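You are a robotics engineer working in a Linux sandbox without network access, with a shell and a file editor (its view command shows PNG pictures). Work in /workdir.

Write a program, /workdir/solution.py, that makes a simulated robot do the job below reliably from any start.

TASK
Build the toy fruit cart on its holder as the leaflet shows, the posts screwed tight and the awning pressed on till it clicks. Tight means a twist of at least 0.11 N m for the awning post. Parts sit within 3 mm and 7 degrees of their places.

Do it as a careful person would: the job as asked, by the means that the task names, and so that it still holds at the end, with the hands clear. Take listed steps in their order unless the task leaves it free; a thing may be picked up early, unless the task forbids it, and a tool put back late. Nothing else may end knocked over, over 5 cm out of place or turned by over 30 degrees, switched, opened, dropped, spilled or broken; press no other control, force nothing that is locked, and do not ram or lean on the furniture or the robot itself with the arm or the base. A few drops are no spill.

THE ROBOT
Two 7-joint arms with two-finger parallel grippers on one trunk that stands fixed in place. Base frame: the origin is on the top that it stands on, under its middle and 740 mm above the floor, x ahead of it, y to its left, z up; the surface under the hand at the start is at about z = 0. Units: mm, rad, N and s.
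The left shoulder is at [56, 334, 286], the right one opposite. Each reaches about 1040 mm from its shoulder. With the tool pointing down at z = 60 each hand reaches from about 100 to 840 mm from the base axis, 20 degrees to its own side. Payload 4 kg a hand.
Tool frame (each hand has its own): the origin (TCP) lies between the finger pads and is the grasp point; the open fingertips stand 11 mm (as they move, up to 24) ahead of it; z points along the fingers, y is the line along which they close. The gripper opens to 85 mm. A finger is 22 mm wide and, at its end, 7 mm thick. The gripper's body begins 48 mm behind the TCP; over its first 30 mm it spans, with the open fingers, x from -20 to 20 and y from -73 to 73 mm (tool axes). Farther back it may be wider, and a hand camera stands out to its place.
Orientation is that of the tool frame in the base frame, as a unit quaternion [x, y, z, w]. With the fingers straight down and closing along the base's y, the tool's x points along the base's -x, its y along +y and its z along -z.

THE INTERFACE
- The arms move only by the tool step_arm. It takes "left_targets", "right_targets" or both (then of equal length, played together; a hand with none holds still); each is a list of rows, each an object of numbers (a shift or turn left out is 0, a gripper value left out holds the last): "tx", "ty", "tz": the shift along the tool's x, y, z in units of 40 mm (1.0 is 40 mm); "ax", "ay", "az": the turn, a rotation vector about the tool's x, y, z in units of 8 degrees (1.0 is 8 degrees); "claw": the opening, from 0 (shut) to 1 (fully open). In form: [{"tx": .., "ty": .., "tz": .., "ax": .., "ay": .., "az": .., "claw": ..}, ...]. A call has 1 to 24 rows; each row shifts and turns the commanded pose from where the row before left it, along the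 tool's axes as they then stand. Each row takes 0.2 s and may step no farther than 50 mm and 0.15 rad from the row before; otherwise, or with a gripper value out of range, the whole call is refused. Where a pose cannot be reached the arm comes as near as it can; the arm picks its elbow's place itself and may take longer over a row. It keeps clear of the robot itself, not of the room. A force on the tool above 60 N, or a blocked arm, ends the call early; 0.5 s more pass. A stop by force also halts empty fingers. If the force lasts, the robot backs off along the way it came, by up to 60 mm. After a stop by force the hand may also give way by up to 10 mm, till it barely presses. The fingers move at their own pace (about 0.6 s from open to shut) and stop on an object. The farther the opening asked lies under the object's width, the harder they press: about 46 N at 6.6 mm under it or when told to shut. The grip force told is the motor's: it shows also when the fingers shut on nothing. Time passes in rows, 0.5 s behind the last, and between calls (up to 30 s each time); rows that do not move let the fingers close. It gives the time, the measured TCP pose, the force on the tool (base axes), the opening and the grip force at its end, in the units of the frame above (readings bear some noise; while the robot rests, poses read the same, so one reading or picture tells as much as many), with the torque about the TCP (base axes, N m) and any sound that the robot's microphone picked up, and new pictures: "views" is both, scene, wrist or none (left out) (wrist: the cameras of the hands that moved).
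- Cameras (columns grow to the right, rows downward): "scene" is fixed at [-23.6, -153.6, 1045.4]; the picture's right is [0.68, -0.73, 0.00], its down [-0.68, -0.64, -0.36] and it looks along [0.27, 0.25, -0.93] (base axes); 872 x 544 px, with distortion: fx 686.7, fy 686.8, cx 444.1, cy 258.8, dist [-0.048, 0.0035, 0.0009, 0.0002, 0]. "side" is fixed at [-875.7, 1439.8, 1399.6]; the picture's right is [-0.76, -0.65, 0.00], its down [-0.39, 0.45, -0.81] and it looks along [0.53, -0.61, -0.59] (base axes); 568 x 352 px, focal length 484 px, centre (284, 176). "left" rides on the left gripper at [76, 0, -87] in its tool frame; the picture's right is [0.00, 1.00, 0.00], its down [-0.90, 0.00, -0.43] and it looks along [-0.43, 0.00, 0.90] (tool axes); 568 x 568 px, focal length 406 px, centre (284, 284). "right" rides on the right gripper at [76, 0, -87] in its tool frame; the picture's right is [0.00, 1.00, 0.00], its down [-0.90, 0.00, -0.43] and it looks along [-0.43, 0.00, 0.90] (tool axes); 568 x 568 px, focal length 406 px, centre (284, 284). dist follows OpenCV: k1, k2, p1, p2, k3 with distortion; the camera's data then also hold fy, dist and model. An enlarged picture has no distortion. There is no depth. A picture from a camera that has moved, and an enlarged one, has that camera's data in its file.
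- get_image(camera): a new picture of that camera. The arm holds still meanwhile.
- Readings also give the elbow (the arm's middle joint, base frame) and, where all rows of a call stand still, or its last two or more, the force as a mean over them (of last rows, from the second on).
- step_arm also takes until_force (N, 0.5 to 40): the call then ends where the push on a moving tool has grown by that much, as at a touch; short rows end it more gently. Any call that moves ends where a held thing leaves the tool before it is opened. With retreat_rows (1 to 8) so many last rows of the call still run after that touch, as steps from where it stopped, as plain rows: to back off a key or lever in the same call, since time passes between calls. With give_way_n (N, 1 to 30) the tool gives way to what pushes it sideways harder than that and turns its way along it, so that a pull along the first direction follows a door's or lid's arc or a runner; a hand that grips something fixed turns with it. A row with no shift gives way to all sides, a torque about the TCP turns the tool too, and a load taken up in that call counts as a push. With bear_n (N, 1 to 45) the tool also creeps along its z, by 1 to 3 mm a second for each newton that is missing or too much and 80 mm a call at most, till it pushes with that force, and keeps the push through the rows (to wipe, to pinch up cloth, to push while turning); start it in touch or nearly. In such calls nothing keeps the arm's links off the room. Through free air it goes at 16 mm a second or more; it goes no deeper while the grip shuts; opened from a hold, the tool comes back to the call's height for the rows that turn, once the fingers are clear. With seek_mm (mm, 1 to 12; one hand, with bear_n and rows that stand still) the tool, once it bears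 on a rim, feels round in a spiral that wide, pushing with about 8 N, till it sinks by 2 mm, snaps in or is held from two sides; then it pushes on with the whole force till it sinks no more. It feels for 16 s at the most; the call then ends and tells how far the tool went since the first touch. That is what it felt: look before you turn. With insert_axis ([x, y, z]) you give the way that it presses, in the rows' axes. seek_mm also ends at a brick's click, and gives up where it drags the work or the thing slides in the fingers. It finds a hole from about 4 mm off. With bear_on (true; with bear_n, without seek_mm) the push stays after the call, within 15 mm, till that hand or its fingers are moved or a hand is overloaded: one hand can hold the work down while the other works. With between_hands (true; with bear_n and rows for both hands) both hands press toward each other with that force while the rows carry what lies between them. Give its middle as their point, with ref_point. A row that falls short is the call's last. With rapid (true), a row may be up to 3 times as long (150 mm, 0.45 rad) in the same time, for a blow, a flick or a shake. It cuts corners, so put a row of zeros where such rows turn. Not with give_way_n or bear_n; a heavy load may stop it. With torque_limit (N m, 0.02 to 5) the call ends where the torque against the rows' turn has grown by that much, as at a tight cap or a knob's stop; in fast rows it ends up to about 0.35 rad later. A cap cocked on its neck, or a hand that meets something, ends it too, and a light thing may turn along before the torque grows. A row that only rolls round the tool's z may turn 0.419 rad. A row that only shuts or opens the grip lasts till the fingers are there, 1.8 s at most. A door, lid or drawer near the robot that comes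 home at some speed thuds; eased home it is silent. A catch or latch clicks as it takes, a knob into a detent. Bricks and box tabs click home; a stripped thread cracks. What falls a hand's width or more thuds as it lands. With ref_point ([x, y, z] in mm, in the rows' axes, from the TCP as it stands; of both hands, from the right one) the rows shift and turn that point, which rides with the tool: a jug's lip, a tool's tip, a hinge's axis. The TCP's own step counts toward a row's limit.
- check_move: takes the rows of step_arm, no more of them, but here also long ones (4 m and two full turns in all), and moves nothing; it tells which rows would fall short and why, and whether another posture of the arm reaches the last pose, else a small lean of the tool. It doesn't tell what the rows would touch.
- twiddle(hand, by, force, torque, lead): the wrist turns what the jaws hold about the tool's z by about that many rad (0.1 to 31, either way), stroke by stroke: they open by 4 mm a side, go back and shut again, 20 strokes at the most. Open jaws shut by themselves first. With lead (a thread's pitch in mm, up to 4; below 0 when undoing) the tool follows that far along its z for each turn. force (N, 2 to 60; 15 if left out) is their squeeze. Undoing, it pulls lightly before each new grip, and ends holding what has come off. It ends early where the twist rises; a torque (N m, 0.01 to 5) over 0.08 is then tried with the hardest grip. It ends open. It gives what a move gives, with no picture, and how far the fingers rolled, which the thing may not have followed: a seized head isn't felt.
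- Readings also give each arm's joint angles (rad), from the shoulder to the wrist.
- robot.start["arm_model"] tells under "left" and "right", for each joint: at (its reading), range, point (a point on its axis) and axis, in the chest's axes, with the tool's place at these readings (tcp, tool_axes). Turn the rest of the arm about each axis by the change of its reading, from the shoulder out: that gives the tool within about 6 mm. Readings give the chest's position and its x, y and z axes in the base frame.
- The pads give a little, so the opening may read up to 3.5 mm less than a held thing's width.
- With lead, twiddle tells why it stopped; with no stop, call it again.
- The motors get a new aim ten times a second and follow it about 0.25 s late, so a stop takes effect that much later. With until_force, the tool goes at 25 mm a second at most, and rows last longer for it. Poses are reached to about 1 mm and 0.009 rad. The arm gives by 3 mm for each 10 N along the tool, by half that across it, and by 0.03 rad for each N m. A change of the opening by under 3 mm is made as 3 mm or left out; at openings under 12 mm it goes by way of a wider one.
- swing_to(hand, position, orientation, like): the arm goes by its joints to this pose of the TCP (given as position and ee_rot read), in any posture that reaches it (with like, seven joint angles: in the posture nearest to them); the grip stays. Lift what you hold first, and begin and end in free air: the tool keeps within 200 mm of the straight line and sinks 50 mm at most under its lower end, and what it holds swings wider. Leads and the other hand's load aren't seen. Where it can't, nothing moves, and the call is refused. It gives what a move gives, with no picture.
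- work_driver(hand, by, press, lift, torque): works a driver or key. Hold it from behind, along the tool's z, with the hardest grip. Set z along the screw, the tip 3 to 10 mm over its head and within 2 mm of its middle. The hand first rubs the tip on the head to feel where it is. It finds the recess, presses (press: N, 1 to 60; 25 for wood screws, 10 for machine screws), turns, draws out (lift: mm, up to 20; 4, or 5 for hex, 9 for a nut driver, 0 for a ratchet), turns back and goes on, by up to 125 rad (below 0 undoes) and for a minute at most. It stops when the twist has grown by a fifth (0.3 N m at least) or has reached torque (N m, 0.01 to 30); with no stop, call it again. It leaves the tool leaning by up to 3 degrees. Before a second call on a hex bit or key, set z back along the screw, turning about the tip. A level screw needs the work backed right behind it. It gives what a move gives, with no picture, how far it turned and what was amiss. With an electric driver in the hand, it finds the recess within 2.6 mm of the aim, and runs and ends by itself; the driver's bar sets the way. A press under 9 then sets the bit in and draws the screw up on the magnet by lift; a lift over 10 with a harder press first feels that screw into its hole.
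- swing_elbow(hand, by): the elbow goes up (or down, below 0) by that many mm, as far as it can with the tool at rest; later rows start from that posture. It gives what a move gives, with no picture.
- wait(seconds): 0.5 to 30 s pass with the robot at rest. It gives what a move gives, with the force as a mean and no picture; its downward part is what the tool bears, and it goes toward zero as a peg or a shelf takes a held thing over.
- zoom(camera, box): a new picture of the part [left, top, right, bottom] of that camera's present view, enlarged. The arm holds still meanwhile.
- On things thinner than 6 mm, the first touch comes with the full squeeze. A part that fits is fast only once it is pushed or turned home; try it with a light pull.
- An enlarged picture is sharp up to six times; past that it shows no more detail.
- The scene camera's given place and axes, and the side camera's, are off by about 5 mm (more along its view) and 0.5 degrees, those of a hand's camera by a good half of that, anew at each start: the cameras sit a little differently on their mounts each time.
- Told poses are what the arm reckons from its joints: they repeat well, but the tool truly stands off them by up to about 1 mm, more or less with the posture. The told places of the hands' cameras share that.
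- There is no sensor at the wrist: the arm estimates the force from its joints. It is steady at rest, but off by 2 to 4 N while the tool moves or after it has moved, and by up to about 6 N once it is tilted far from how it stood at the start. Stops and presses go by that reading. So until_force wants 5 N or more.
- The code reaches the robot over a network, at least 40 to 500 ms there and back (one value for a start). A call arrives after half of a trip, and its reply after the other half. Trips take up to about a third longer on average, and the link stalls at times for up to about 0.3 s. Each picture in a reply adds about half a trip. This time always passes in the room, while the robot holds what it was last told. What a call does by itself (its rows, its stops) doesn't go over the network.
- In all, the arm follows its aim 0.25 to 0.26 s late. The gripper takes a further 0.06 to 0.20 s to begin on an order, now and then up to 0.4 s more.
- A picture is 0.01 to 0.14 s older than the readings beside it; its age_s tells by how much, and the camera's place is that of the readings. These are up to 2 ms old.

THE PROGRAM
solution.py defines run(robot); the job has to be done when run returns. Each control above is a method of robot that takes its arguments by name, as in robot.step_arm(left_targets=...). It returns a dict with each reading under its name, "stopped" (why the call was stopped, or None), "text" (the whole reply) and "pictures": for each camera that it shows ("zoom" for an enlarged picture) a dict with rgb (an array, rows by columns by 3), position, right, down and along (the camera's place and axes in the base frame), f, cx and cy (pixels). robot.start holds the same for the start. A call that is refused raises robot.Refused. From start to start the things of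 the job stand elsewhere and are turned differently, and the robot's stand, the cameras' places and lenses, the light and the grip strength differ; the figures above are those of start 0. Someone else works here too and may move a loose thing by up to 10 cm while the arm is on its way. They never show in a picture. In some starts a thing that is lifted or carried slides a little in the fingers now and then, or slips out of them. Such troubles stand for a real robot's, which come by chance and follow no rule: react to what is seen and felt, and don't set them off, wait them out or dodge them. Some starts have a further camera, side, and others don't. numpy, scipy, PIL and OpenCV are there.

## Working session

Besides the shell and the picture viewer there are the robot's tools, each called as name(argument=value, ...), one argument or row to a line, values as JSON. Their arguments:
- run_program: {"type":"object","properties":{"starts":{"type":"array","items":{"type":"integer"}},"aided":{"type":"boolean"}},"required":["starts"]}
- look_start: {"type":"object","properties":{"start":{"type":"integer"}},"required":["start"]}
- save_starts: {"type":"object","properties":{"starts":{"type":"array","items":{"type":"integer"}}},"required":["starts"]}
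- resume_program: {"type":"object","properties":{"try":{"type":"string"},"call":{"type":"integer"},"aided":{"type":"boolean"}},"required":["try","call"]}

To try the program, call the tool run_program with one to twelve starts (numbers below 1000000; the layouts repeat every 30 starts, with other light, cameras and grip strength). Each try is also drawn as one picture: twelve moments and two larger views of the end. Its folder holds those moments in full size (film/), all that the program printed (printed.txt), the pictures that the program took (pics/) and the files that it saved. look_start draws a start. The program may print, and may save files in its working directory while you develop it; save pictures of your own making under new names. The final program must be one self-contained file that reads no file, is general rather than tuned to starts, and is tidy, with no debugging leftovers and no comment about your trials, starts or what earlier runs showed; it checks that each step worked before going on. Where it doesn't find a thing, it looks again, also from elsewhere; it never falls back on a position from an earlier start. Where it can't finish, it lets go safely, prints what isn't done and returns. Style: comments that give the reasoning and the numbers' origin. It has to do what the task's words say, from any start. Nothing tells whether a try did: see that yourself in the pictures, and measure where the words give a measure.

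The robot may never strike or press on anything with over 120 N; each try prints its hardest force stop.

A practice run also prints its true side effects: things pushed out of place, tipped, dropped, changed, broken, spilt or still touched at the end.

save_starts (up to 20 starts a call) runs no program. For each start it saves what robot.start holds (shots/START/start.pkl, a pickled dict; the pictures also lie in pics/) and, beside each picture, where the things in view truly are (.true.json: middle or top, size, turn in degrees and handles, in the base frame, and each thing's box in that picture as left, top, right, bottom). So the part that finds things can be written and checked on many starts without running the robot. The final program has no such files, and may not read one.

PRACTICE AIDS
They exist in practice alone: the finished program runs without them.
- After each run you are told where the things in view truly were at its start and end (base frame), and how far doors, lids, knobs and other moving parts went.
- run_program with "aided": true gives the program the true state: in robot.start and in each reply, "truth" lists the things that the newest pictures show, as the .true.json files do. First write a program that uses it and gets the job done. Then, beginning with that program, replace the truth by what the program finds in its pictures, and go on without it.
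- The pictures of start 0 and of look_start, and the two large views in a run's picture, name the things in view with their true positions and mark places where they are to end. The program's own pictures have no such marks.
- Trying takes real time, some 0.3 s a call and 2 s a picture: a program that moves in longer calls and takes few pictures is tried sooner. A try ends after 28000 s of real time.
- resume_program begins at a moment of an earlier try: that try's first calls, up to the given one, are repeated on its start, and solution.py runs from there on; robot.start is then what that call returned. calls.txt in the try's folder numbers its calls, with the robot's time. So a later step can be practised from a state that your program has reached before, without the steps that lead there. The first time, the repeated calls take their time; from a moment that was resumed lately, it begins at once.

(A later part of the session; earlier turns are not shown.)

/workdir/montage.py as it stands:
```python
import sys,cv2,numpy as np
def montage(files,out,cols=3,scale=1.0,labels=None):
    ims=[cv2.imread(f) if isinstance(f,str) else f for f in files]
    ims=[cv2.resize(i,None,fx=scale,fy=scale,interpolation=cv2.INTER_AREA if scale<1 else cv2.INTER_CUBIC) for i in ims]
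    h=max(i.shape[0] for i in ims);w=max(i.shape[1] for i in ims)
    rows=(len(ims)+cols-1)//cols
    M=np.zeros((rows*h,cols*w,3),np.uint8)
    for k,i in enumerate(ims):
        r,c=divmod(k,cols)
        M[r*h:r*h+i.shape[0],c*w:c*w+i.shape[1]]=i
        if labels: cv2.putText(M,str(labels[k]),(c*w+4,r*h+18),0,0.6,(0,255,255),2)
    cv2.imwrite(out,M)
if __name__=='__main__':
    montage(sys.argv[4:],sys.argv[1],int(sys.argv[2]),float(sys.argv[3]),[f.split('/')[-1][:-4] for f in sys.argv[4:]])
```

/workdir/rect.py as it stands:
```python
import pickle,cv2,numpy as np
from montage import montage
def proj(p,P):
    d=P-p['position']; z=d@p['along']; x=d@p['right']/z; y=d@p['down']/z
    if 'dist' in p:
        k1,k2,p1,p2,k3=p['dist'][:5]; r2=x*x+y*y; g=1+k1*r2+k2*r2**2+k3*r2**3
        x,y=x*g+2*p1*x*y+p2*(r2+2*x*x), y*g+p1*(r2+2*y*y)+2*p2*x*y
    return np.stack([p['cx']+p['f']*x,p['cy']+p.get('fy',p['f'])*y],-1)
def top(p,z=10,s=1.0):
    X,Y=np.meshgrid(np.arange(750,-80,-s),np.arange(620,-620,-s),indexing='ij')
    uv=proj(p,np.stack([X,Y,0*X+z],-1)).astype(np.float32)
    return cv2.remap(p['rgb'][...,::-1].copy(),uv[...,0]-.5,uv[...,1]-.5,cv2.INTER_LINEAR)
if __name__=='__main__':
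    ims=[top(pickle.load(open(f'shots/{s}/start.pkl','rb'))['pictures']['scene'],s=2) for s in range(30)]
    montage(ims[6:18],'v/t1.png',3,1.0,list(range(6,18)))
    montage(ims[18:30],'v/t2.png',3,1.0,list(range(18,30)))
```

View /workdir/v/t1.png

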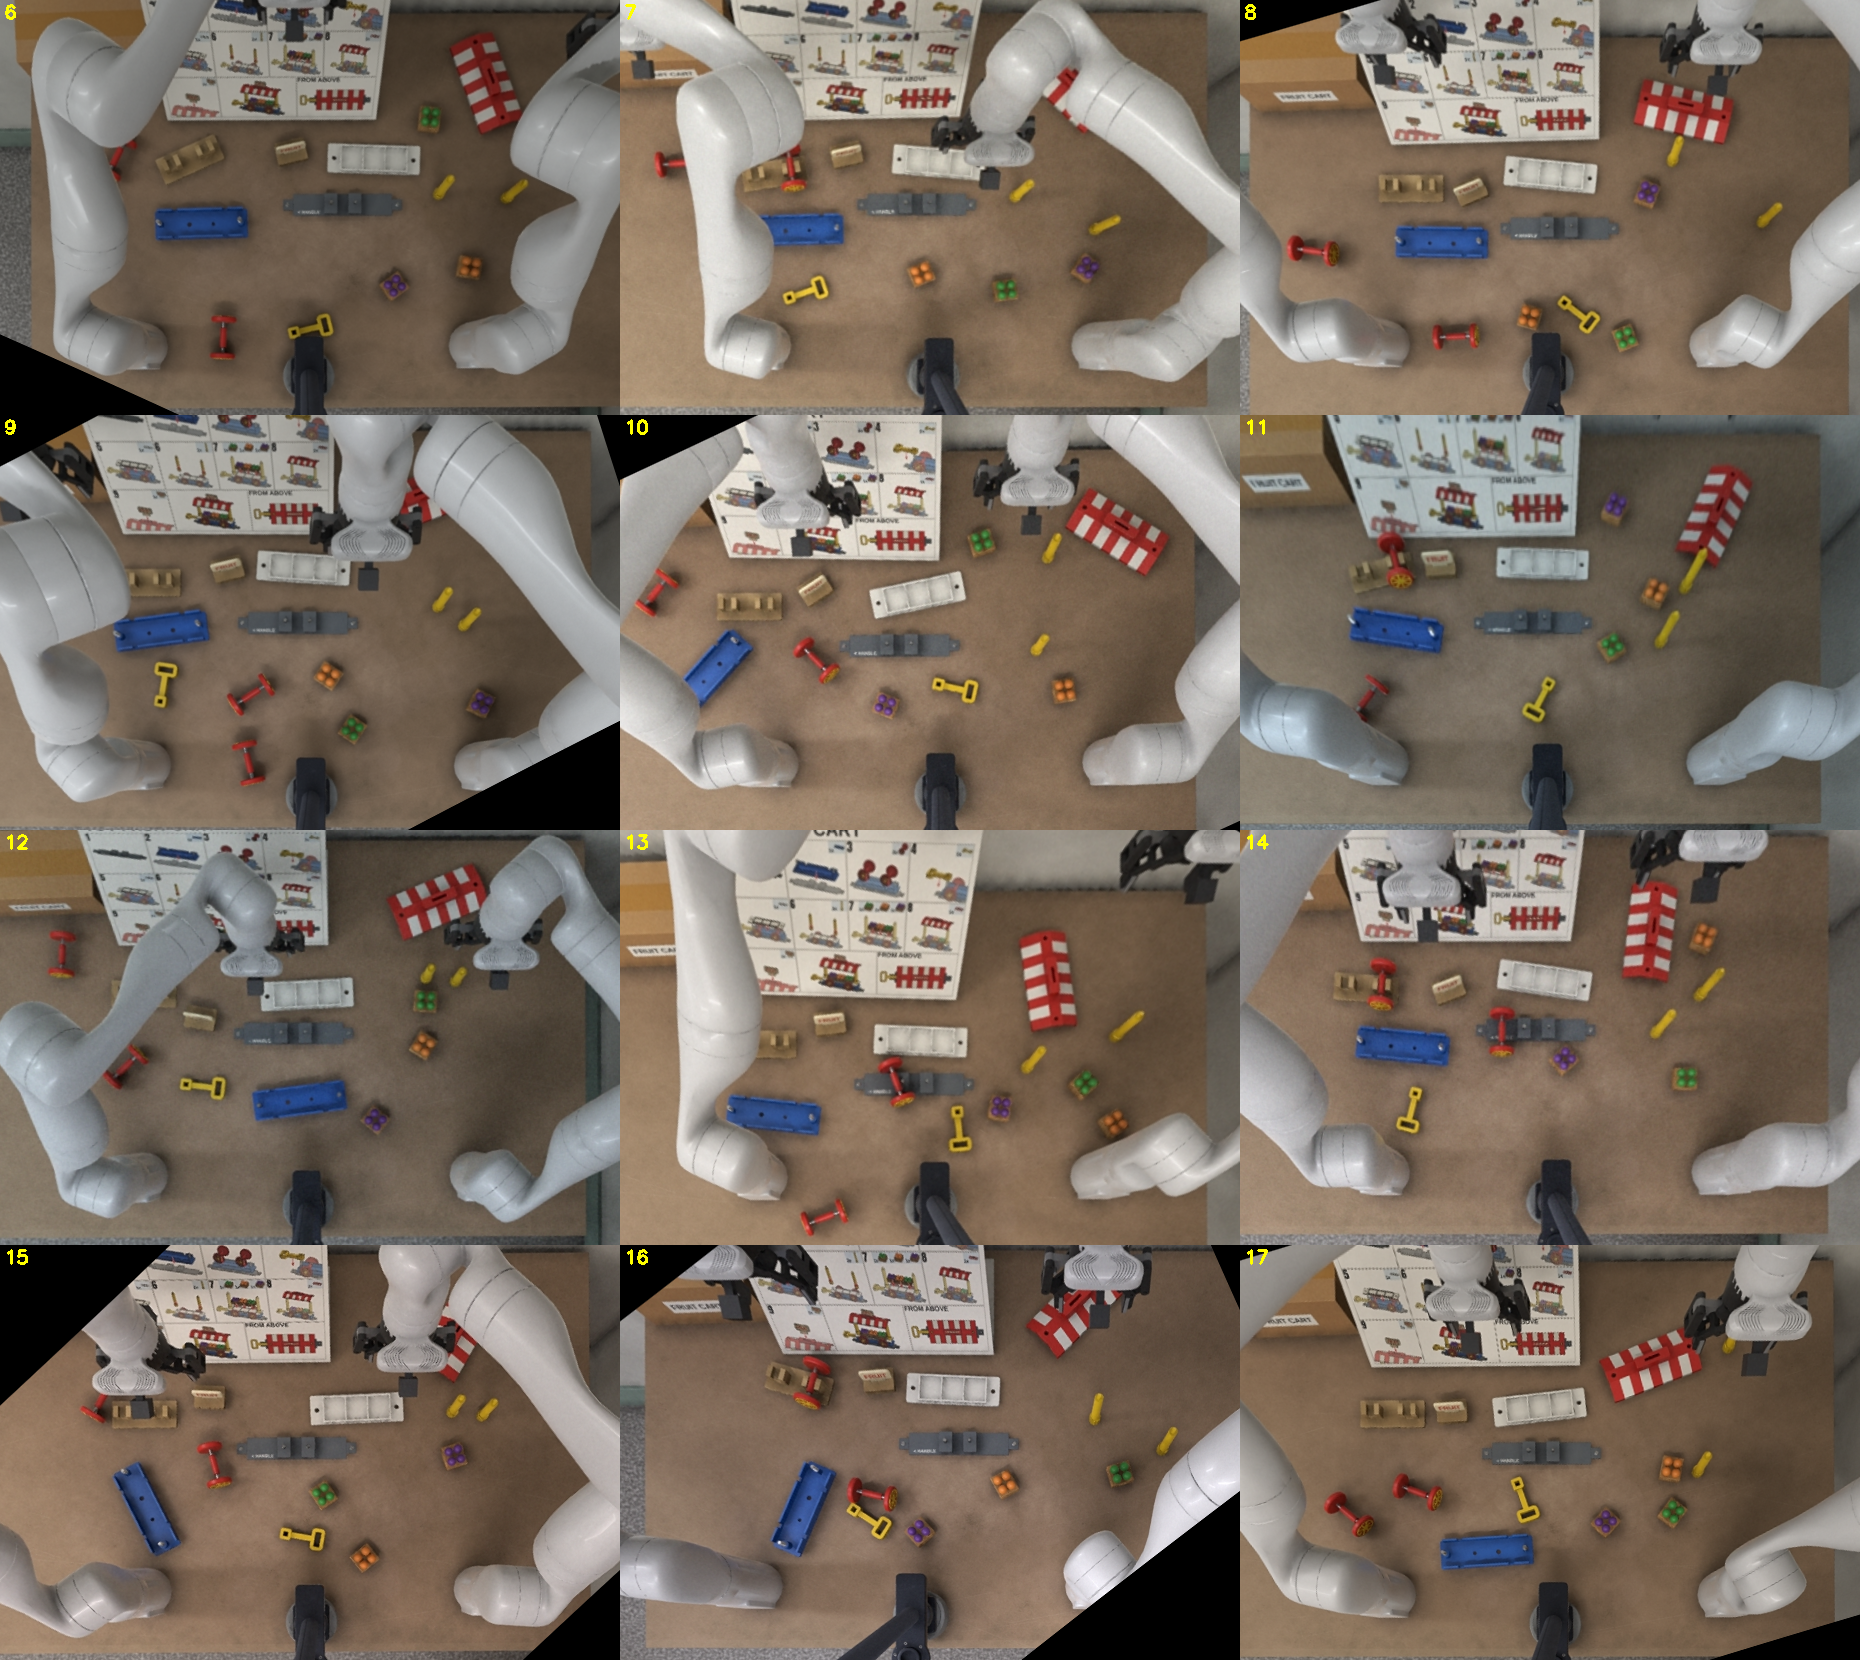

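View /workdir/v/t2.png

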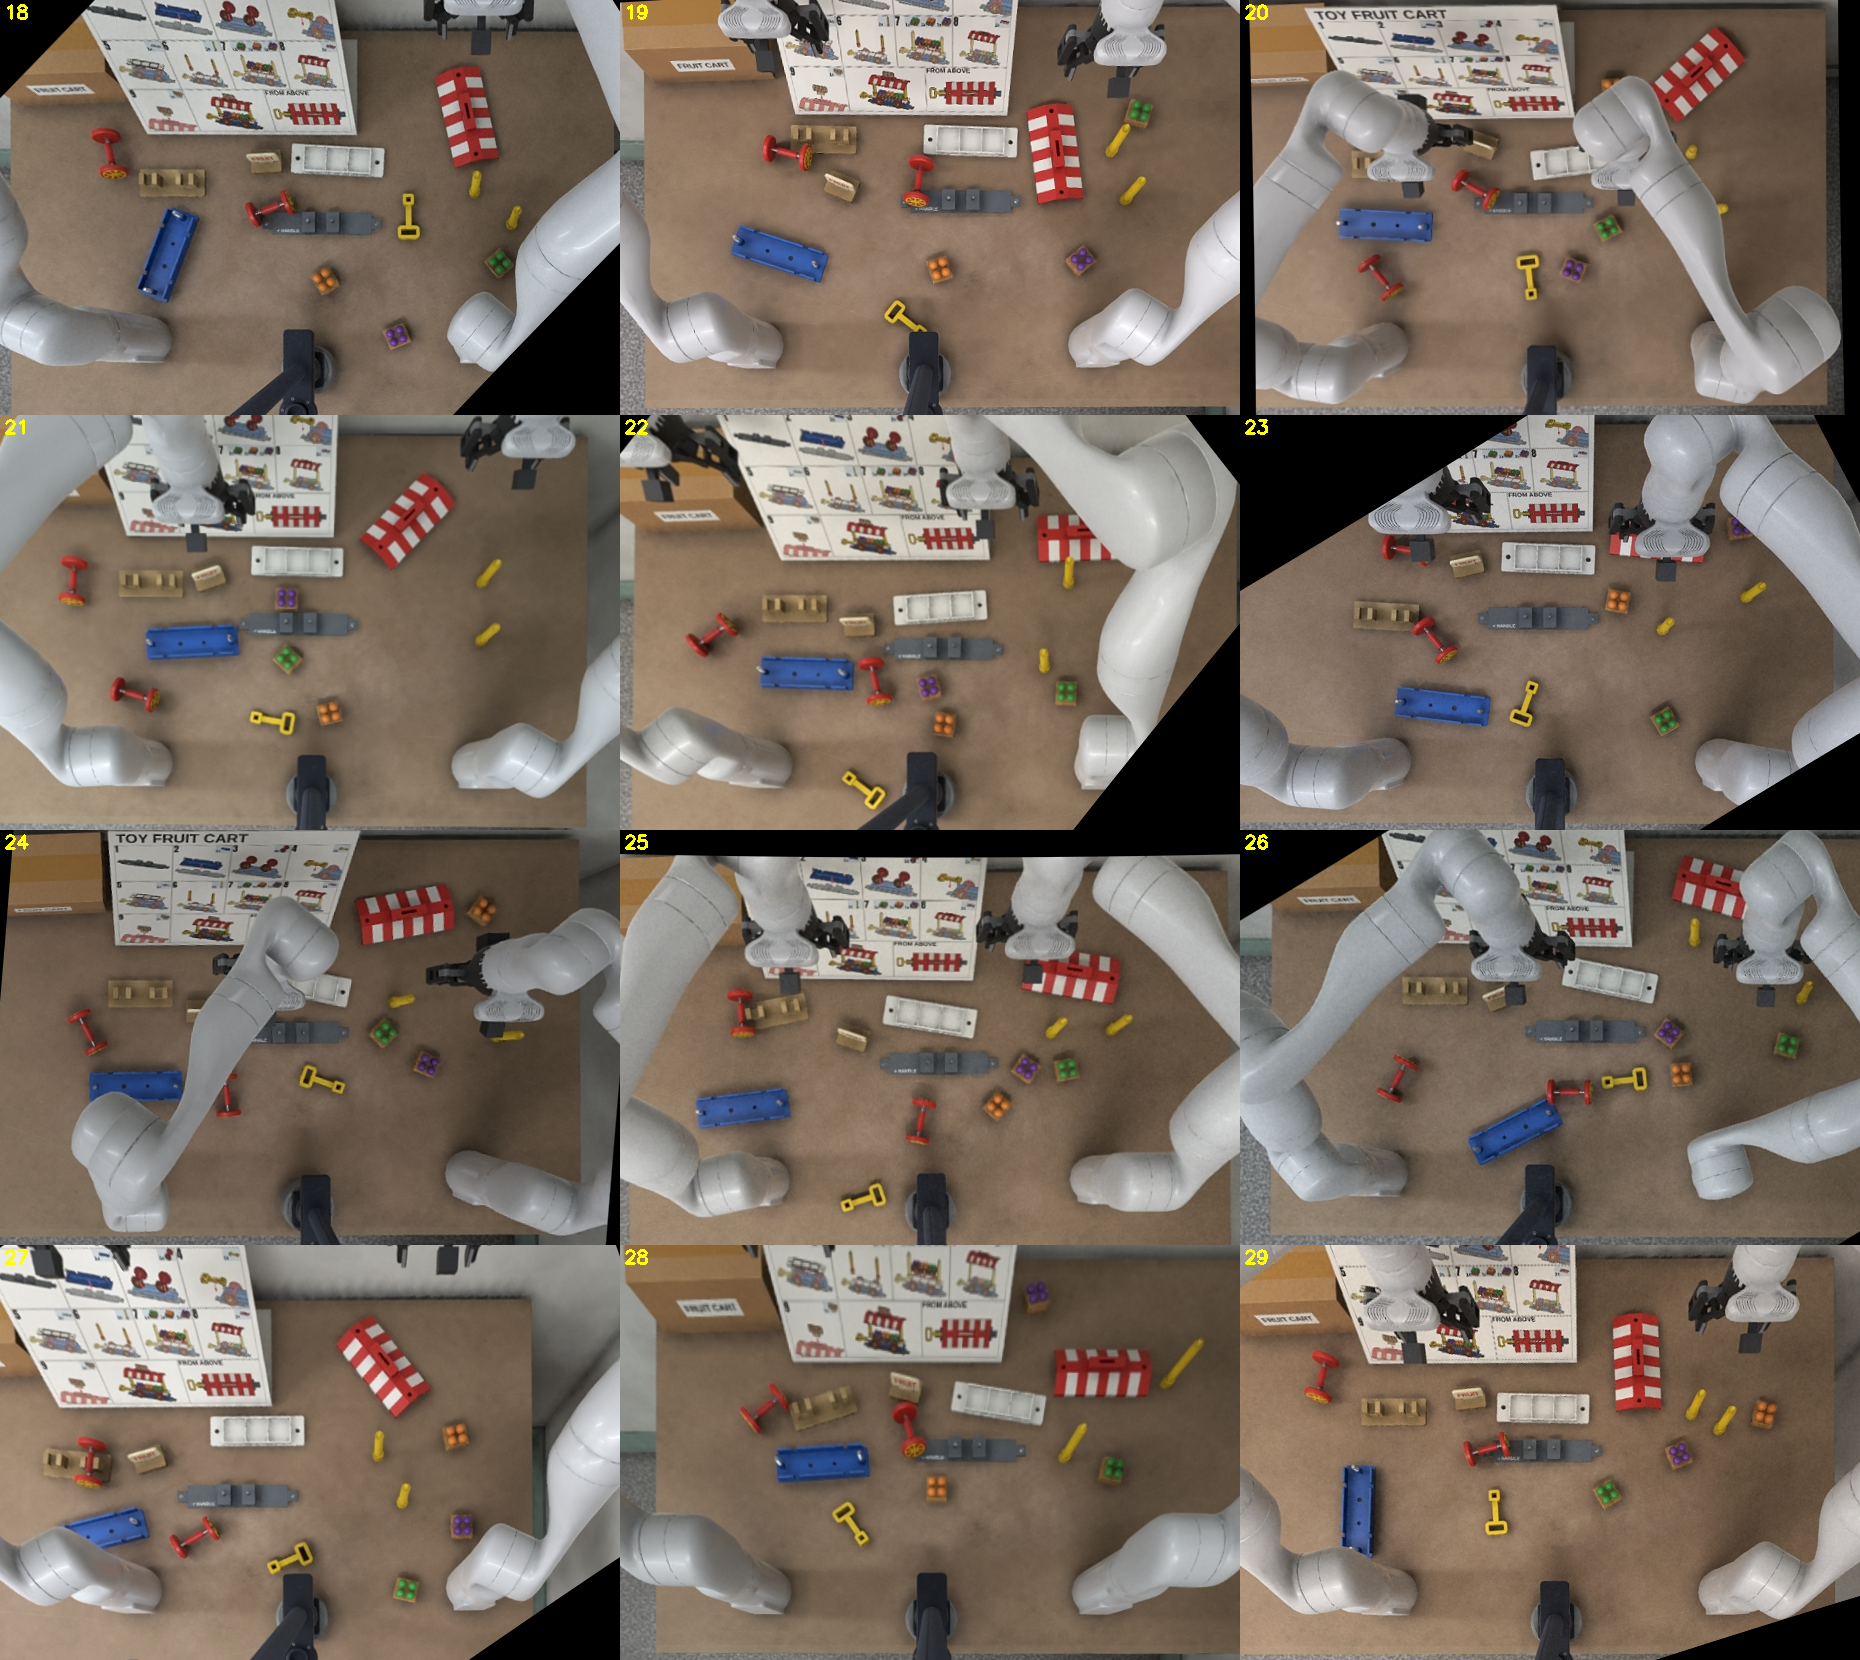

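```bash
cd /workdir; cat > explib.py <<'E'
import numpy as np, cv2, math, pickle
from scipy.spatial.transform import Rotation as Rot
def down(yaw,tilt=0.0):
    """tool pointing down; yaw=0: x along -x, y along +y; tilt>0 leans the fingers forward"""
    return Rot.from_euler('z',yaw,degrees=True)*Rot.from_euler('y',-tilt,degrees=True)*Rot.from_quat([0,1,0,0])
class Bot:
    def __init__(s,robot):
        s.r=robot; s.last=robot.start; s.n=0
    def pose(s,h): return np.array(s.last[h+'_position'],float),Rot.from_quat(s.last[h+'_ee_rot'])
    def rows(s,p0,R0,p1,R1,step=45,ang=0.14,claw=None,n=None):
        rv=(R0.inv()*R1).as_rotvec()
        if n is None: n=max(1,int(np.ceil(np.linalg.norm(p1-p0)/step)),int(np.ceil(np.linalg.norm(rv)/ang)))
        out=[]
        for i in range(n):
            R=R0*Rot.from_rotvec(rv*i/n)
            t=R.inv().apply((p1-p0)/n)/40; a=np.degrees(rv/n)/8
            row=dict(tx=t[0],ty=t[1],tz=t[2],ax=a[0],ay=a[1],az=a[2])
            if claw is not None: row['claw']=claw/85
            out.append({k:float(v) for k,v in row.items()})
        return out
    def call(s,name,**kw):
        r=getattr(s.r,name)(**kw)
        if 'left_position' in r: s.last=r
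        return r
    def go(s,h,p,R=None,claw=None,step=45,**kw):
        p0,R0=s.pose(h); p=np.array(p,float)
        rows=s.rows(p0,R0,p,R0 if R is None else R,step=step,claw=claw)
        for i in range(0,len(rows),24):
            r=s.call('step_arm',**{h+'_targets':rows[i:i+24]},views='none',**kw)
            if r['stopped']: print('stopped',r['stopped']); break
        q,Q=s.pose(h)
        print(h,'->',p.round(1),'err',(q-p).round(1),np.degrees((Q*(R0 if R is None else R).inv()).as_rotvec()).round(2),'F',r[h+'_contact_force'],'w',r[h+'_gripper_width'],'t',r['clock'])
        return r
    def look(s,h,target,yaw,tilt,dist):
        R=down(yaw,tilt); al=R.apply([-0.43,0,0.903]); cam=np.array(target)-dist*al
        s.go(h,cam-R.apply([76,0,-87]),R)
    def pic(s,c,name=None):
        r=s.r.get_image(camera=c); p=r['pictures'][c]
        if name: pickle.dump((p,{k:v for k,v in s.last.items() if k!='pictures'}),open(name+'.pkl','wb'))
        return p
    def zoom(s,c,box,name=None):
        r=s.r.zoom(camera=c,box=box); p=r['pictures']['zoom']
        if name: pickle.dump((p,{k:v for k,v in s.last.items() if k!='pictures'}),open(name+'.pkl','wb'))
        return p
E
cat > e1.py <<'E'
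def run(robot):
    b=Bot(robot)
    b.look('left',[586,213,140],0,36,340)
    print(b.last['text'])
    r=robot.get_image(camera='left'); print(r['text']); print(r.keys())
    for box in ([0,80,284,364],[284,80,568,364],[0,220,284,504],[284,220,568,504]):
        r=robot.zoom(camera='left',box=box); print(r['text'], {k:(v if k!='rgb' else v.shape) for k,v in r['pictures']['zoom'].items()})
    r=robot.zoom(camera='scene',box=[430,180,570,300]); print(r['text'], {k:(v if k!='rgb' else v.shape) for k,v in r['pictures']['zoom'].items()})
E
cat explib.py e1.py > solution.py
```

```text
(no output)
```

run_program(
  starts=[0],
  aided=true,
)

```text
start 0: the program ran to its end; ended at 5 s after 7 calls; force stops 0; side effects: none; picture: runs/003_start0/film.png
truly, at the start (base frame, mm): cart chassis middle [228.0, 403.0, 21.0], turned -174.0 degrees; wheel set middle [283.0, 280.0, 25.0], turned 54.0 degrees; wheel set middle [43.0, 156.0, 25.0], turned 93.0 degrees; pull handle middle [187.0, 94.0, 8.0], turned 107.0 degrees; cart deck middle [432.0, 80.0, 5.0], turned -96.0 degrees; purple fruit punnet middle [331.0, -336.0, 15.0], turned -38.0 degrees; orange fruit punnet middle [181.0, -25.0, 15.0], turned -55.0 degrees; green fruit punnet middle [92.0, -95.0, 15.0], turned -32.0 degrees; fruit sign middle [422.0, 265.0, 25.0], turned -101.0 degrees; awning post middle [508.0, -259.0, 55.0], turned -105.0 degrees; awning post middle [438.0, -332.0, 55.0], turned -93.0 degrees; striped awning middle [506.0, -148.0, 18.0], turned -10.0 degrees; sign rest middle [422.0, 265.0, 7.0], turned -101.0 degrees; leaflet middle [616.0, 213.0, 133.0], turned -91.0 degrees; wheel rest middle [425.0, 380.0, 15.0], turned -90.0 degrees
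truly, at the end (base frame, mm): cart chassis middle [228.0, 403.0, 21.0], turned -174.0 degrees; wheel set middle [283.0, 280.0, 25.0], turned 54.0 degrees; wheel set middle [43.0, 156.0, 25.0], turned 93.0 degrees; pull handle middle [187.0, 94.0, 8.0], turned 107.0 degrees; cart deck middle [432.0, 80.0, 5.0], turned -96.0 degrees; purple fruit punnet middle [331.0, -336.0, 15.0], turned -38.0 degrees; orange fruit punnet middle [181.0, -25.0, 15.0], turned -55.0 degrees; green fruit punnet middle [92.0, -95.0, 15.0], turned -32.0 degrees; fruit sign middle [422.0, 265.0, 25.0], turned -101.0 degrees; awning post middle [508.0, -259.0, 55.0], turned -105.0 degrees; awning post middle [438.0, -332.0, 55.0], turned -93.0 degrees; striped awning middle [506.0, -148.0, 18.0], turned -10.0 degrees; sign rest middle [422.0, 265.0, 7.0], turned -101.0 degrees; leaflet middle [616.0, 213.0, 133.0], turned -91.0 degrees; wheel rest middle [425.0, 380.0, 15.0], turned -90.0 degrees
left -> [399.9 213.  276.7] err [-0.7  0.5  0.2] [-0.07 -0.    0.22] F [1.7, -0.1, 0.8] w 85.2 t 1.7
clock: 1.7
left_position: [399.2, 213.5, 276.9]
left_ee_rot: [-0.002, 0.951, 0.0, 0.309]
left_contact_force: [1.7, -0.1, 0.8]
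left_ft_torque: [0.09, -0.04, -0.05]
left_gripper_width: 85.2
left_gripper_force: 0.1
left_joint angles: [-1.487, 0.223, -2.229, 2.293, 0.97, 0.712, 1.749]
left_elbow: [52.0, 419.1, 697.1]
right_position: [440.9, -130.3, 270.9]
right_ee_rot: [0.0, 1.0, 0.0, 0.0]
right_contact_force: [0.1, 0.0, 0.1]
right_ft_torque: [0.0, 0.01, 0.0]
right_gripper_width: 85.2
right_gripper_force: 0.2
right_joint angles: [0.017, 0.401, -0.667, 1.569, 0.255, 1.262, 2.419]
right_elbow: [221.1, -333.9, 675.1]
left joints allow a turn about the tool's z of: [1.745, -5.061]
chest position: [-0.1, -0.2, 285.7]
chest axes: [[1.0, 0.0, 0.0], [0.0, 1.0, 0.0], [0.0, 0.0, 1.0]]
taken
dict_keys(['stopped', 'text', 'taken', 'truth', 'pictures'])
2.00 times; it has an f, cx and cy of its own {'position': array([286.7, 212.5, 302.7]), 'right': array([-0.0029,  1.    , -0.0025]), 'down': array([0.4789, 0.0036, 0.8779]), 'along': array([ 0.8779,  0.0013, -0.4789]), 'f': 811.5, 'cx': 568.0, 'cy': 408.0, 'age_s': 0.088, 'rgb': (568, 568, 3)}
2.00 times; it has an f, cx and cy of its own {'position': array([286.7, 212.5, 302.8]), 'right': array([-0.0029,  1.    , -0.0027]), 'down': array([0.479 , 0.0038, 0.8779]), 'along': array([ 0.8779,  0.0012, -0.479 ]), 'f': 811.5, 'cx': 0.0, 'cy': 408.0, 'age_s': 0.094, 'rgb': (568, 568, 3)}
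2.00 times; it has an f, cx and cy of its own {'position': array([286.7, 212.5, 302.8]), 'right': array([-0.0029,  1.    , -0.0027]), 'down': array([0.479 , 0.0038, 0.8779]), 'along': array([ 0.8779,  0.0012, -0.479 ]), 'f': 811.5, 'cx': 568.0, 'cy': 128.0, 'age_s': 0.1, 'rgb': (568, 568, 3)}
2.00 times; it has an f, cx and cy of its own {'position': array([286.7, 212.5, 302.7]), 'right': array([-0.0029,  1.    , -0.0026]), 'down': array([0.479 , 0.0037, 0.8778]), 'along': array([ 0.8778,  0.0013, -0.479 ]), 'f': 811.5, 'cx': 0.0, 'cy': 128.0, 'age_s': 0.116, 'rgb': (568, 568, 3)}
4.53 times; it has an f, cx and cy of its own {'position': array([ -23.6, -153.6, 1045.4]), 'right': array([ 0.6818, -0.7315,  0.    ]), 'down': array([-0.6818, -0.6355, -0.3624]), 'along': array([ 0.2651,  0.2471, -0.932 ]), 'f': 3113.2, 'cx': 181.8, 'cy': 358.1, 'age_s': 0.087, 'rgb': (545, 872, 3)}
```

```bash
cd /workdir; ls runs/003_start0 runs/003_start0/pics; cat runs/003_start0/calls.txt; python3 -c "
import cv2,glob,numpy as np
from montage import *
f=sorted(glob.glob('runs/003_start0/pics/*zoom*.png'))
I=[cv2.imread(x) for x in f]
top=np.hstack([I[0],I[1]]);bot=np.hstack([I[2],I[3]])
M=np.vstack([top[:280],bot])[::-1,::-1]
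cv2.imwrite('v/a.png',M)
"
```

```text
runs/003_start0:
calls.txt
film
film.png
pics
printed.txt
solution.py

runs/003_start0/pics:
000_left.json
000_left.png
000_right.json
000_right.png
000_scene.json
000_scene.png
000_side.json
000_side.png
002_left.json
002_left.png
003_zoom.json
003_zoom.png
004_zoom.json
004_zoom.png
005_zoom.json
005_zoom.png
006_zoom.json
006_zoom.png
007_zoom.json
007_zoom.png
1 1.7 s step_arm
2 2.0 s get_image
3 2.5 s zoom
4 2.9 s zoom
5 3.3 s zoom
6 3.8 s zoom
7 4.2 s zoom
```

View /workdir/v/a.png

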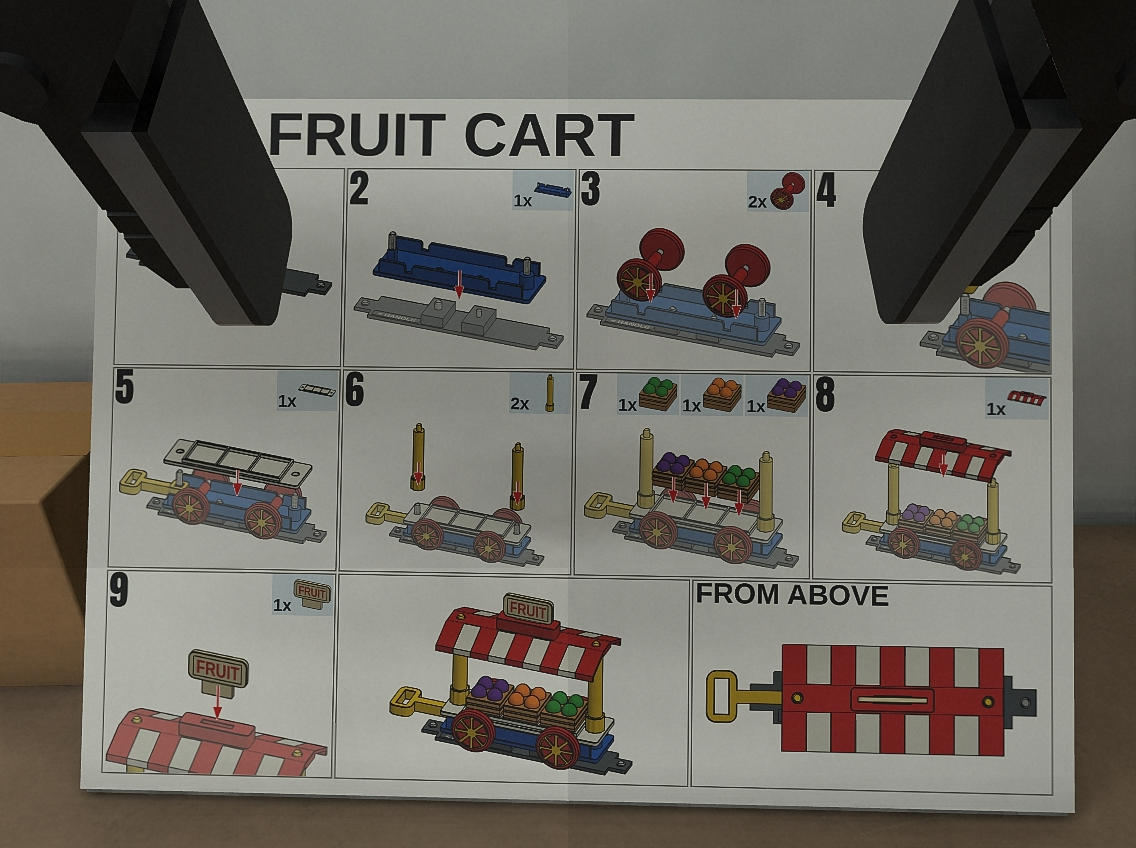

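```bash
cd /workdir; cat > e2.py <<'E'
def zoom_at(b,h,P,half,name):
    p,R=b.pose(h); cam=p+R.apply([76,0,-87]); d=R.inv().apply(np.array(P)-cam)
    z=d@[-0.43,0,0.903]; u=284+405.7*d[1]/z; v=284+405.7*(d@[-0.903,0,-0.43])/z; r=405.7*half/z
    r=min(r,283); u=min(max(u,r),568-r); v=min(max(v,r),568-r)
    return b.zoom(h,[int(u-r),int(v-r),int(u+r),int(v+r)],name)
def run(robot):
    b=Bot(robot)
    b.look('left',[586,213,140],0,52,340)
    top=np.array([653,213,265.]); bot=np.array([520,213,0.])
    for i,fv in enumerate([0.24,0.53,0.82]):
        for j,y in enumerate([150,50,-50,-150]):
            if i==2 and j==3: continue
            if i==2 and j>0: y=[0,30,-120][j]
            zoom_at(b,'left',top+(bot-top)*fv+[0,y,0],55 if i<2 else 75,f'leaf{i}{j}')
E
cat explib.py e2.py > solution.py
```

```text
(no output)
```

run_program(
  starts=[0],
)

```text
start 0: the program ran to its end; ended at 7 s after 12 calls; force stops 0; side effects: none; picture: runs/004_start0/film.png
truly, at the start (base frame, mm): cart chassis middle [228.0, 403.0, 21.0], turned -174.0 degrees; wheel set middle [283.0, 280.0, 25.0], turned 54.0 degrees; wheel set middle [43.0, 156.0, 25.0], turned 93.0 degrees; pull handle middle [187.0, 94.0, 8.0], turned 107.0 degrees; cart deck middle [432.0, 80.0, 5.0], turned -96.0 degrees; purple fruit punnet middle [331.0, -336.0, 15.0], turned -38.0 degrees; orange fruit punnet middle [181.0, -25.0, 15.0], turned -55.0 degrees; green fruit punnet middle [92.0, -95.0, 15.0], turned -32.0 degrees; fruit sign middle [422.0, 265.0, 25.0], turned -101.0 degrees; awning post middle [508.0, -259.0, 55.0], turned -105.0 degrees; awning post middle [438.0, -332.0, 55.0], turned -93.0 degrees; striped awning middle [506.0, -148.0, 18.0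], turned -10.0 degrees; sign rest middle [422.0, 265.0, 7.0], turned -101.0 degrees; leaflet middle [616.0, 213.0, 133.0], turned -91.0 degrees; wheel rest middle [425.0, 380.0, 15.0], turned -90.0 degrees
truly, at the end (base frame, mm): cart chassis middle [228.0, 403.0, 21.0], turned -174.0 degrees; wheel set middle [283.0, 280.0, 25.0], turned 54.0 degrees; wheel set middle [43.0, 156.0, 25.0], turned 93.0 degrees; pull handle middle [187.0, 94.0, 8.0], turned 107.0 degrees; cart deck middle [432.0, 80.0, 5.0], turned -96.0 degrees; purple fruit punnet middle [331.0, -336.0, 15.0], turned -38.0 degrees; orange fruit punnet middle [181.0, -25.0, 15.0], turned -55.0 degrees; green fruit punnet middle [92.0, -95.0, 15.0], turned -32.0 degrees; fruit sign middle [422.0, 265.0, 25.0], turned -101.0 degrees; awning post middle [508.0, -259.0, 55.0], turned -105.0 degrees; awning post middle [438.0, -332.0, 55.0], turned -93.0 degrees; striped awning middle [506.0, -148.0, 18.0], turned -10.0 degrees; sign rest middle [422.0, 265.0, 7.0], turned -101.0 degrees; leaflet middle [616.0, 213.0, 133.0], turned -91.0 degrees; wheel rest middle [425.0, 380.0, 15.0], turned -90.0 degrees
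left -> [369.4 213.  220.1] err [ 2.6  6.7 15.3] [ 0.   10.16  0.  ] F [1.1, -0.8, -0.6] w 85.2 t 2.4
```

```bash
cd /workdir; ls runs/004_start0; python3 -c "
import cv2,glob,numpy as np
from montage import *
f=sorted(glob.glob('runs/004_start0/pics/*zoom*.png'))
I=[cv2.imread(x)[::-1,::-1].copy() for x in f]
montage(I,'v/a.png',4,0.85)
"
```

```text
calls.txt
film
film.png
leaf00.pkl
leaf01.pkl
leaf02.pkl
leaf03.pkl
leaf10.pkl
leaf11.pkl
leaf12.pkl
leaf13.pkl
leaf20.pkl
leaf21.pkl
leaf22.pkl
pics
printed.txt
solution.py
```

View /workdir/v/a.png

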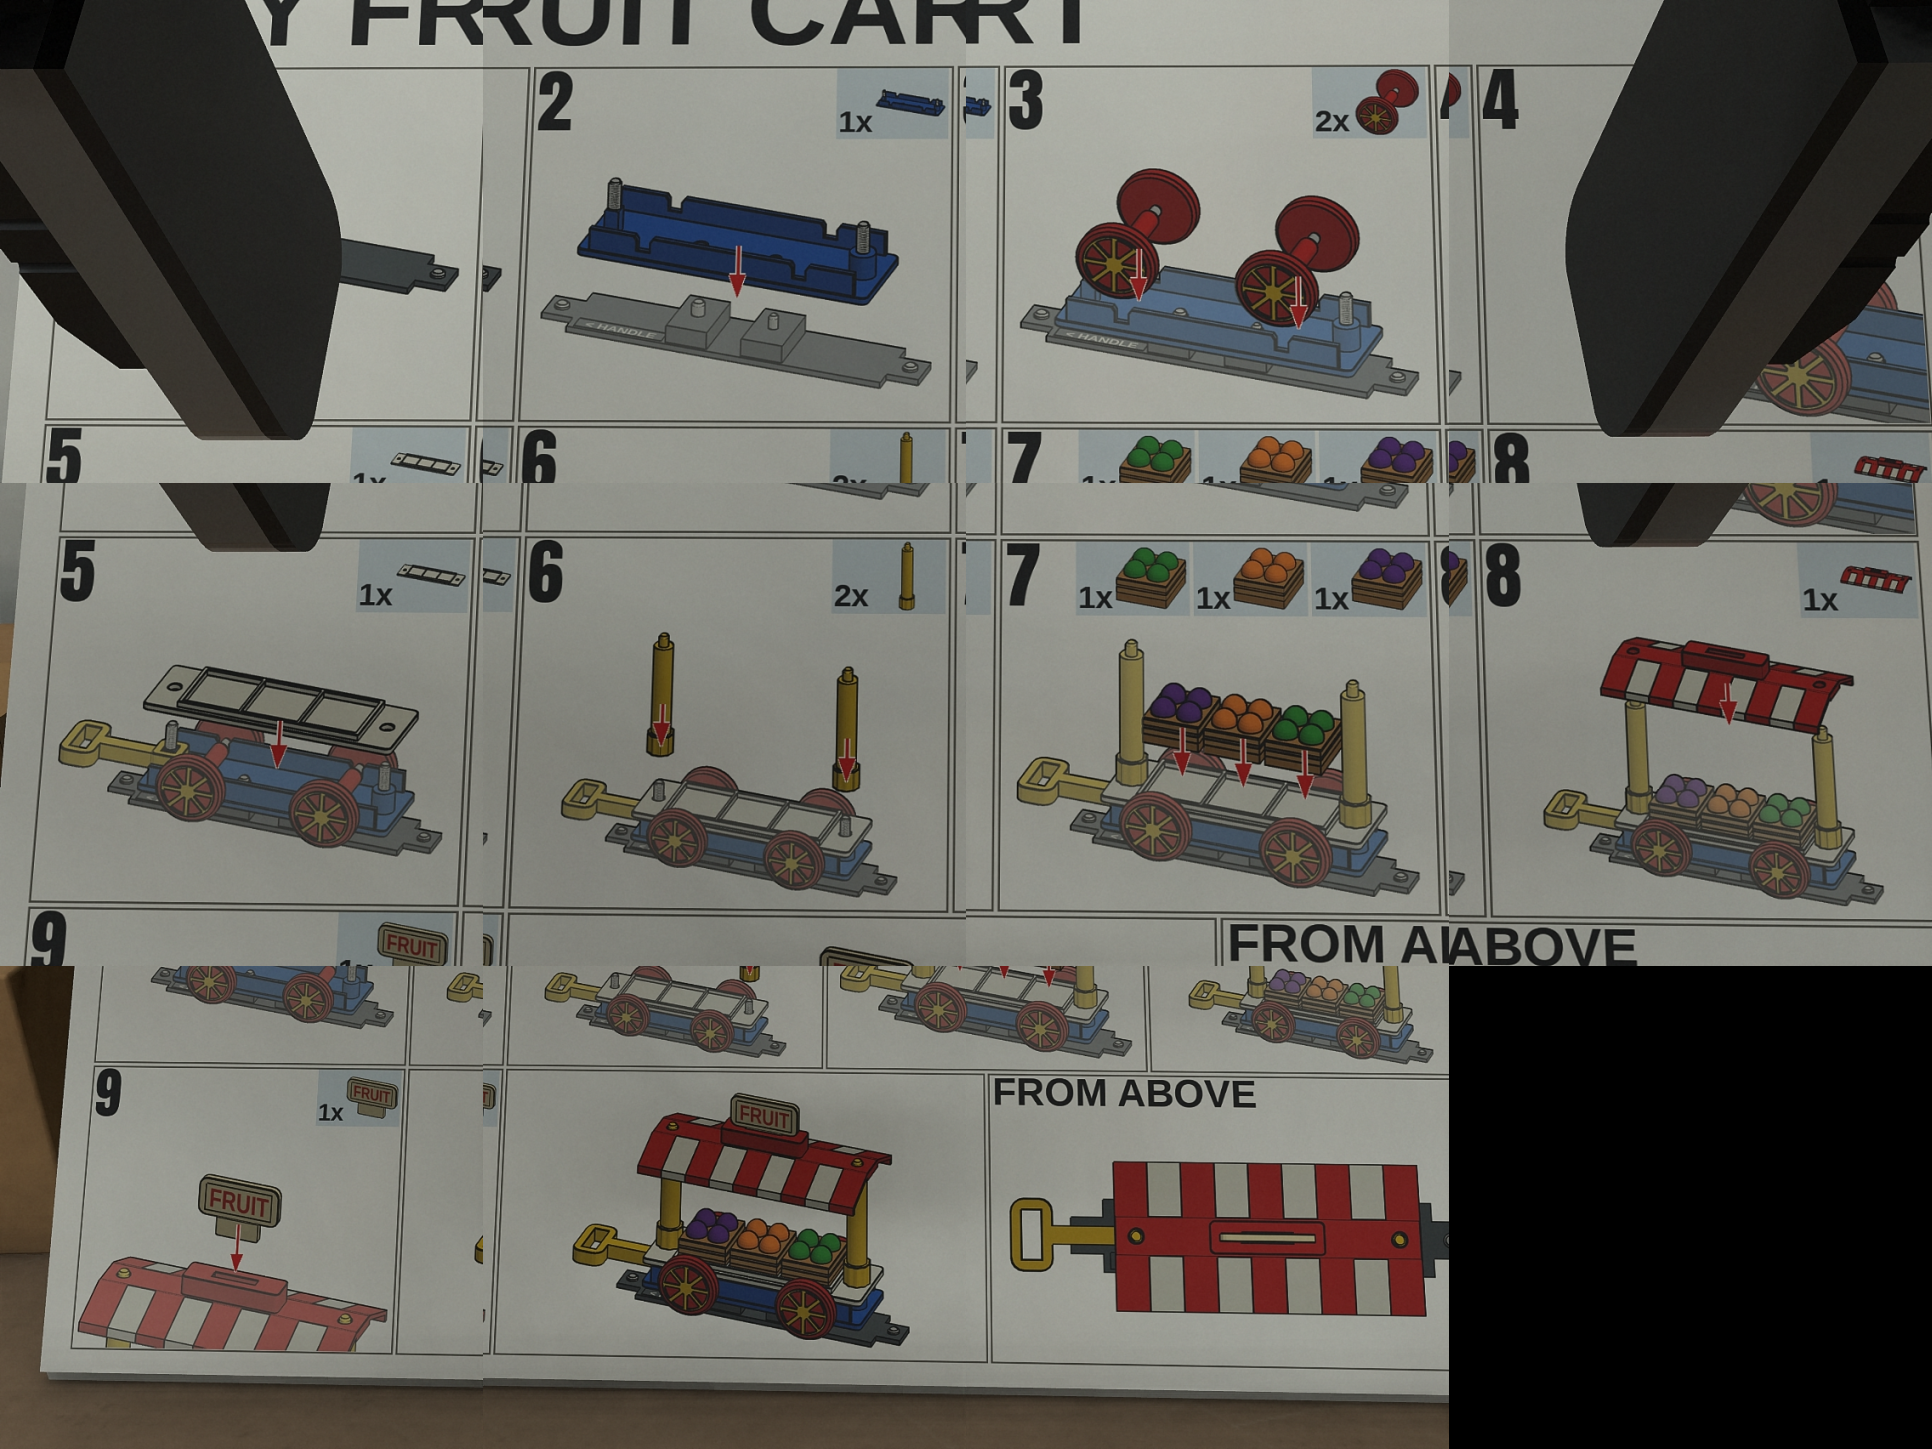

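```bash
cd /workdir; cat > truth.py <<'E'
import json
def truth(s):
    T={}
    for c in ['scene','left','right','side']:
        try: d=json.load(open(f'shots/{s}/pics/000_{c}.true.json'))
        except: continue
        for t in d['things']: T[(t['name'],tuple(t['centre']))]=t
    return list(T.values())
E
python3 -c "
from truth import *
from rect import *
ims=[]
for s in range(30):
    L=[t for t in truth(s) if t['name']=='leaflet'][0]
    d=pickle.load(open(f'shots/{s}/start.pkl','rb'))
    c=np.array(L['centre']); a=np.radians(L['yaw']); ex=np.array([np.cos(a),np.sin(a),0]); ey=np.array([-np.sin(a),np.cos(a),0])
    bot=c*[1,1,0]-96*ey; up=(133*ey+[0,0,265]); up/=np.linalg.norm(up)
    U,V=np.meshgrid(np.arange(-110,110,.8),np.arange(190,0,-.8))
    P=bot+U[...,None]*ex+V[...,None]*up
    row=[]
    for cam in ['scene']:
        p=d['pictures'][cam]; uv=proj(p,P).astype(np.float32)
        row.append(cv2.remap(p['rgb'][...,::-1].copy(),uv[...,0],uv[...,1],cv2.INTER_CUBIC))
    ims.append(np.hstack(row))
    print(s,L['centre'],L['yaw'],sorted(set(t['name'] for t in truth(s)))[-7:] if s<1 else len(truth(s)))
montage(ims,'v/a.png',6,1.0,list(range(30)))
"
cat > e3.py <<'E'
def zoom_at(b,h,P,half,name):
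    p,R=b.pose(h); cam=p+R.apply([76,0,-87]); d=R.inv().apply(np.array(P)-cam)
    z=d@[-0.43,0,0.903]; u=284+405.7*d[1]/z; v=284+405.7*(d@[-0.903,0,-0.43])/z; r=405.7*half/z
    r=min(r,283); u=min(max(u,r),568-r); v=min(max(v,r),568-r)
    return b.zoom(h,[int(u-r),int(v-r),int(u+r),int(v+r)],name)
def over(b,h,P,z,yaw,tilt):
    """camera so that P is 22 deg above picture centre"""
    R=down(yaw,tilt); ray=R.apply([-0.1,0,1]); ray/=np.linalg.norm(ray)
    cam=np.array(P)-ray*z
    tcp=cam-R.apply([76,0,-87])
    p,_=b.pose(h)
    b.go(h,tcp,R)
def run(robot):
    b=Bot(robot)
    b.go('right',[400,-400,300],down(0))
    for name,P,half,yaw in [('chassis',[228,403,15],105,90),('wheel',[283,280,25],55,0),('sign',[422,265,20],45,0),('rest',[425,380,15],75,0),('deck',[432,80,5],105,0),('holder',[330,80,5],125,0),('handle',[187,94,8],55,0)]:
        over(b,'left',P,290,yaw,0); zoom_at(b,'left',P,half,name+'_a')
        over(b,'left',P,290,yaw,35 if P[0]>300 else -35); zoom_at(b,'left',P,half,name+'_b')
    b.go('left',[350,350,300],down(0))
    for name,P,half,yaw in [('awning',[506,-148,18],105,-90),('post',[438,-332,55],65,0),('punnet',[331,-336,15],40,-38)]:
        over(b,'right',P,310,yaw,0); zoom_at(b,'right',P,half,name+'_a')
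        over(b,'right',P,310,yaw,40); zoom_at(b,'right',P,half,name+'_b')
E
cat explib.py e3.py > solution.py
```

```text
0 [616.0, 213.0, 133.0] -91.0 ['orange fruit punnet', 'pull handle', 'purple fruit punnet', 'sign rest', 'striped awning', 'wheel rest', 'wheel set']
1 [569.0, 120.0, 133.0] -90.0 16
2 [615.0, 126.0, 133.0] -89.0 15
3 [618.0, 38.0, 133.0] -91.0 16
4 [614.0, 170.0, 133.0] -91.0 15
5 [569.0, 120.0, 133.0] -90.0 16
6 [612.0, 73.0, 133.0] -90.0 15
7 [614.0, 155.0, 133.0] -89.0 16
8 [566.0, 113.0, 133.0] -88.0 16
9 [619.0, 170.0, 133.0] -90.0 16
10 [565.0, 208.0, 133.0] -91.0 15
11 [617.0, 155.0, 133.0] -90.0 15
12 [619.0, 170.0, 133.0] -90.0 15
13 [515.0, 153.0, 133.0] -92.0 14
14 [619.0, 170.0, 133.0] -90.0 15
15 [613.0, 171.0, 133.0] -90.0 15
16 [619.0, 70.0, 133.0] -90.0 16
17 [617.0, 163.0, 133.0] -90.0 15
18 [569.0, 120.0, 133.0] -90.0 14
19 [612.0, 47.0, 133.0] -90.0 16
20 [611.0, 157.0, 133.0] -90.0 15
21 [619.0, 170.0, 133.0] -90.0 15
22 [570.0, 99.0, 133.0] -90.0 16
23 [612.0, 133.0, 133.0] -89.0 15
24 [619.0, 170.0, 133.0] -90.0 15
25 [562.0, 119.0, 133.0] -91.0 16
26 [614.0, 46.0, 133.0] -91.0 15
27 [519.0, 270.0, 133.0] -90.0 15
28 [619.0, 70.0, 133.0] -90.0 16
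29 [619.0, 170.0, 133.0] -90.0 15
```

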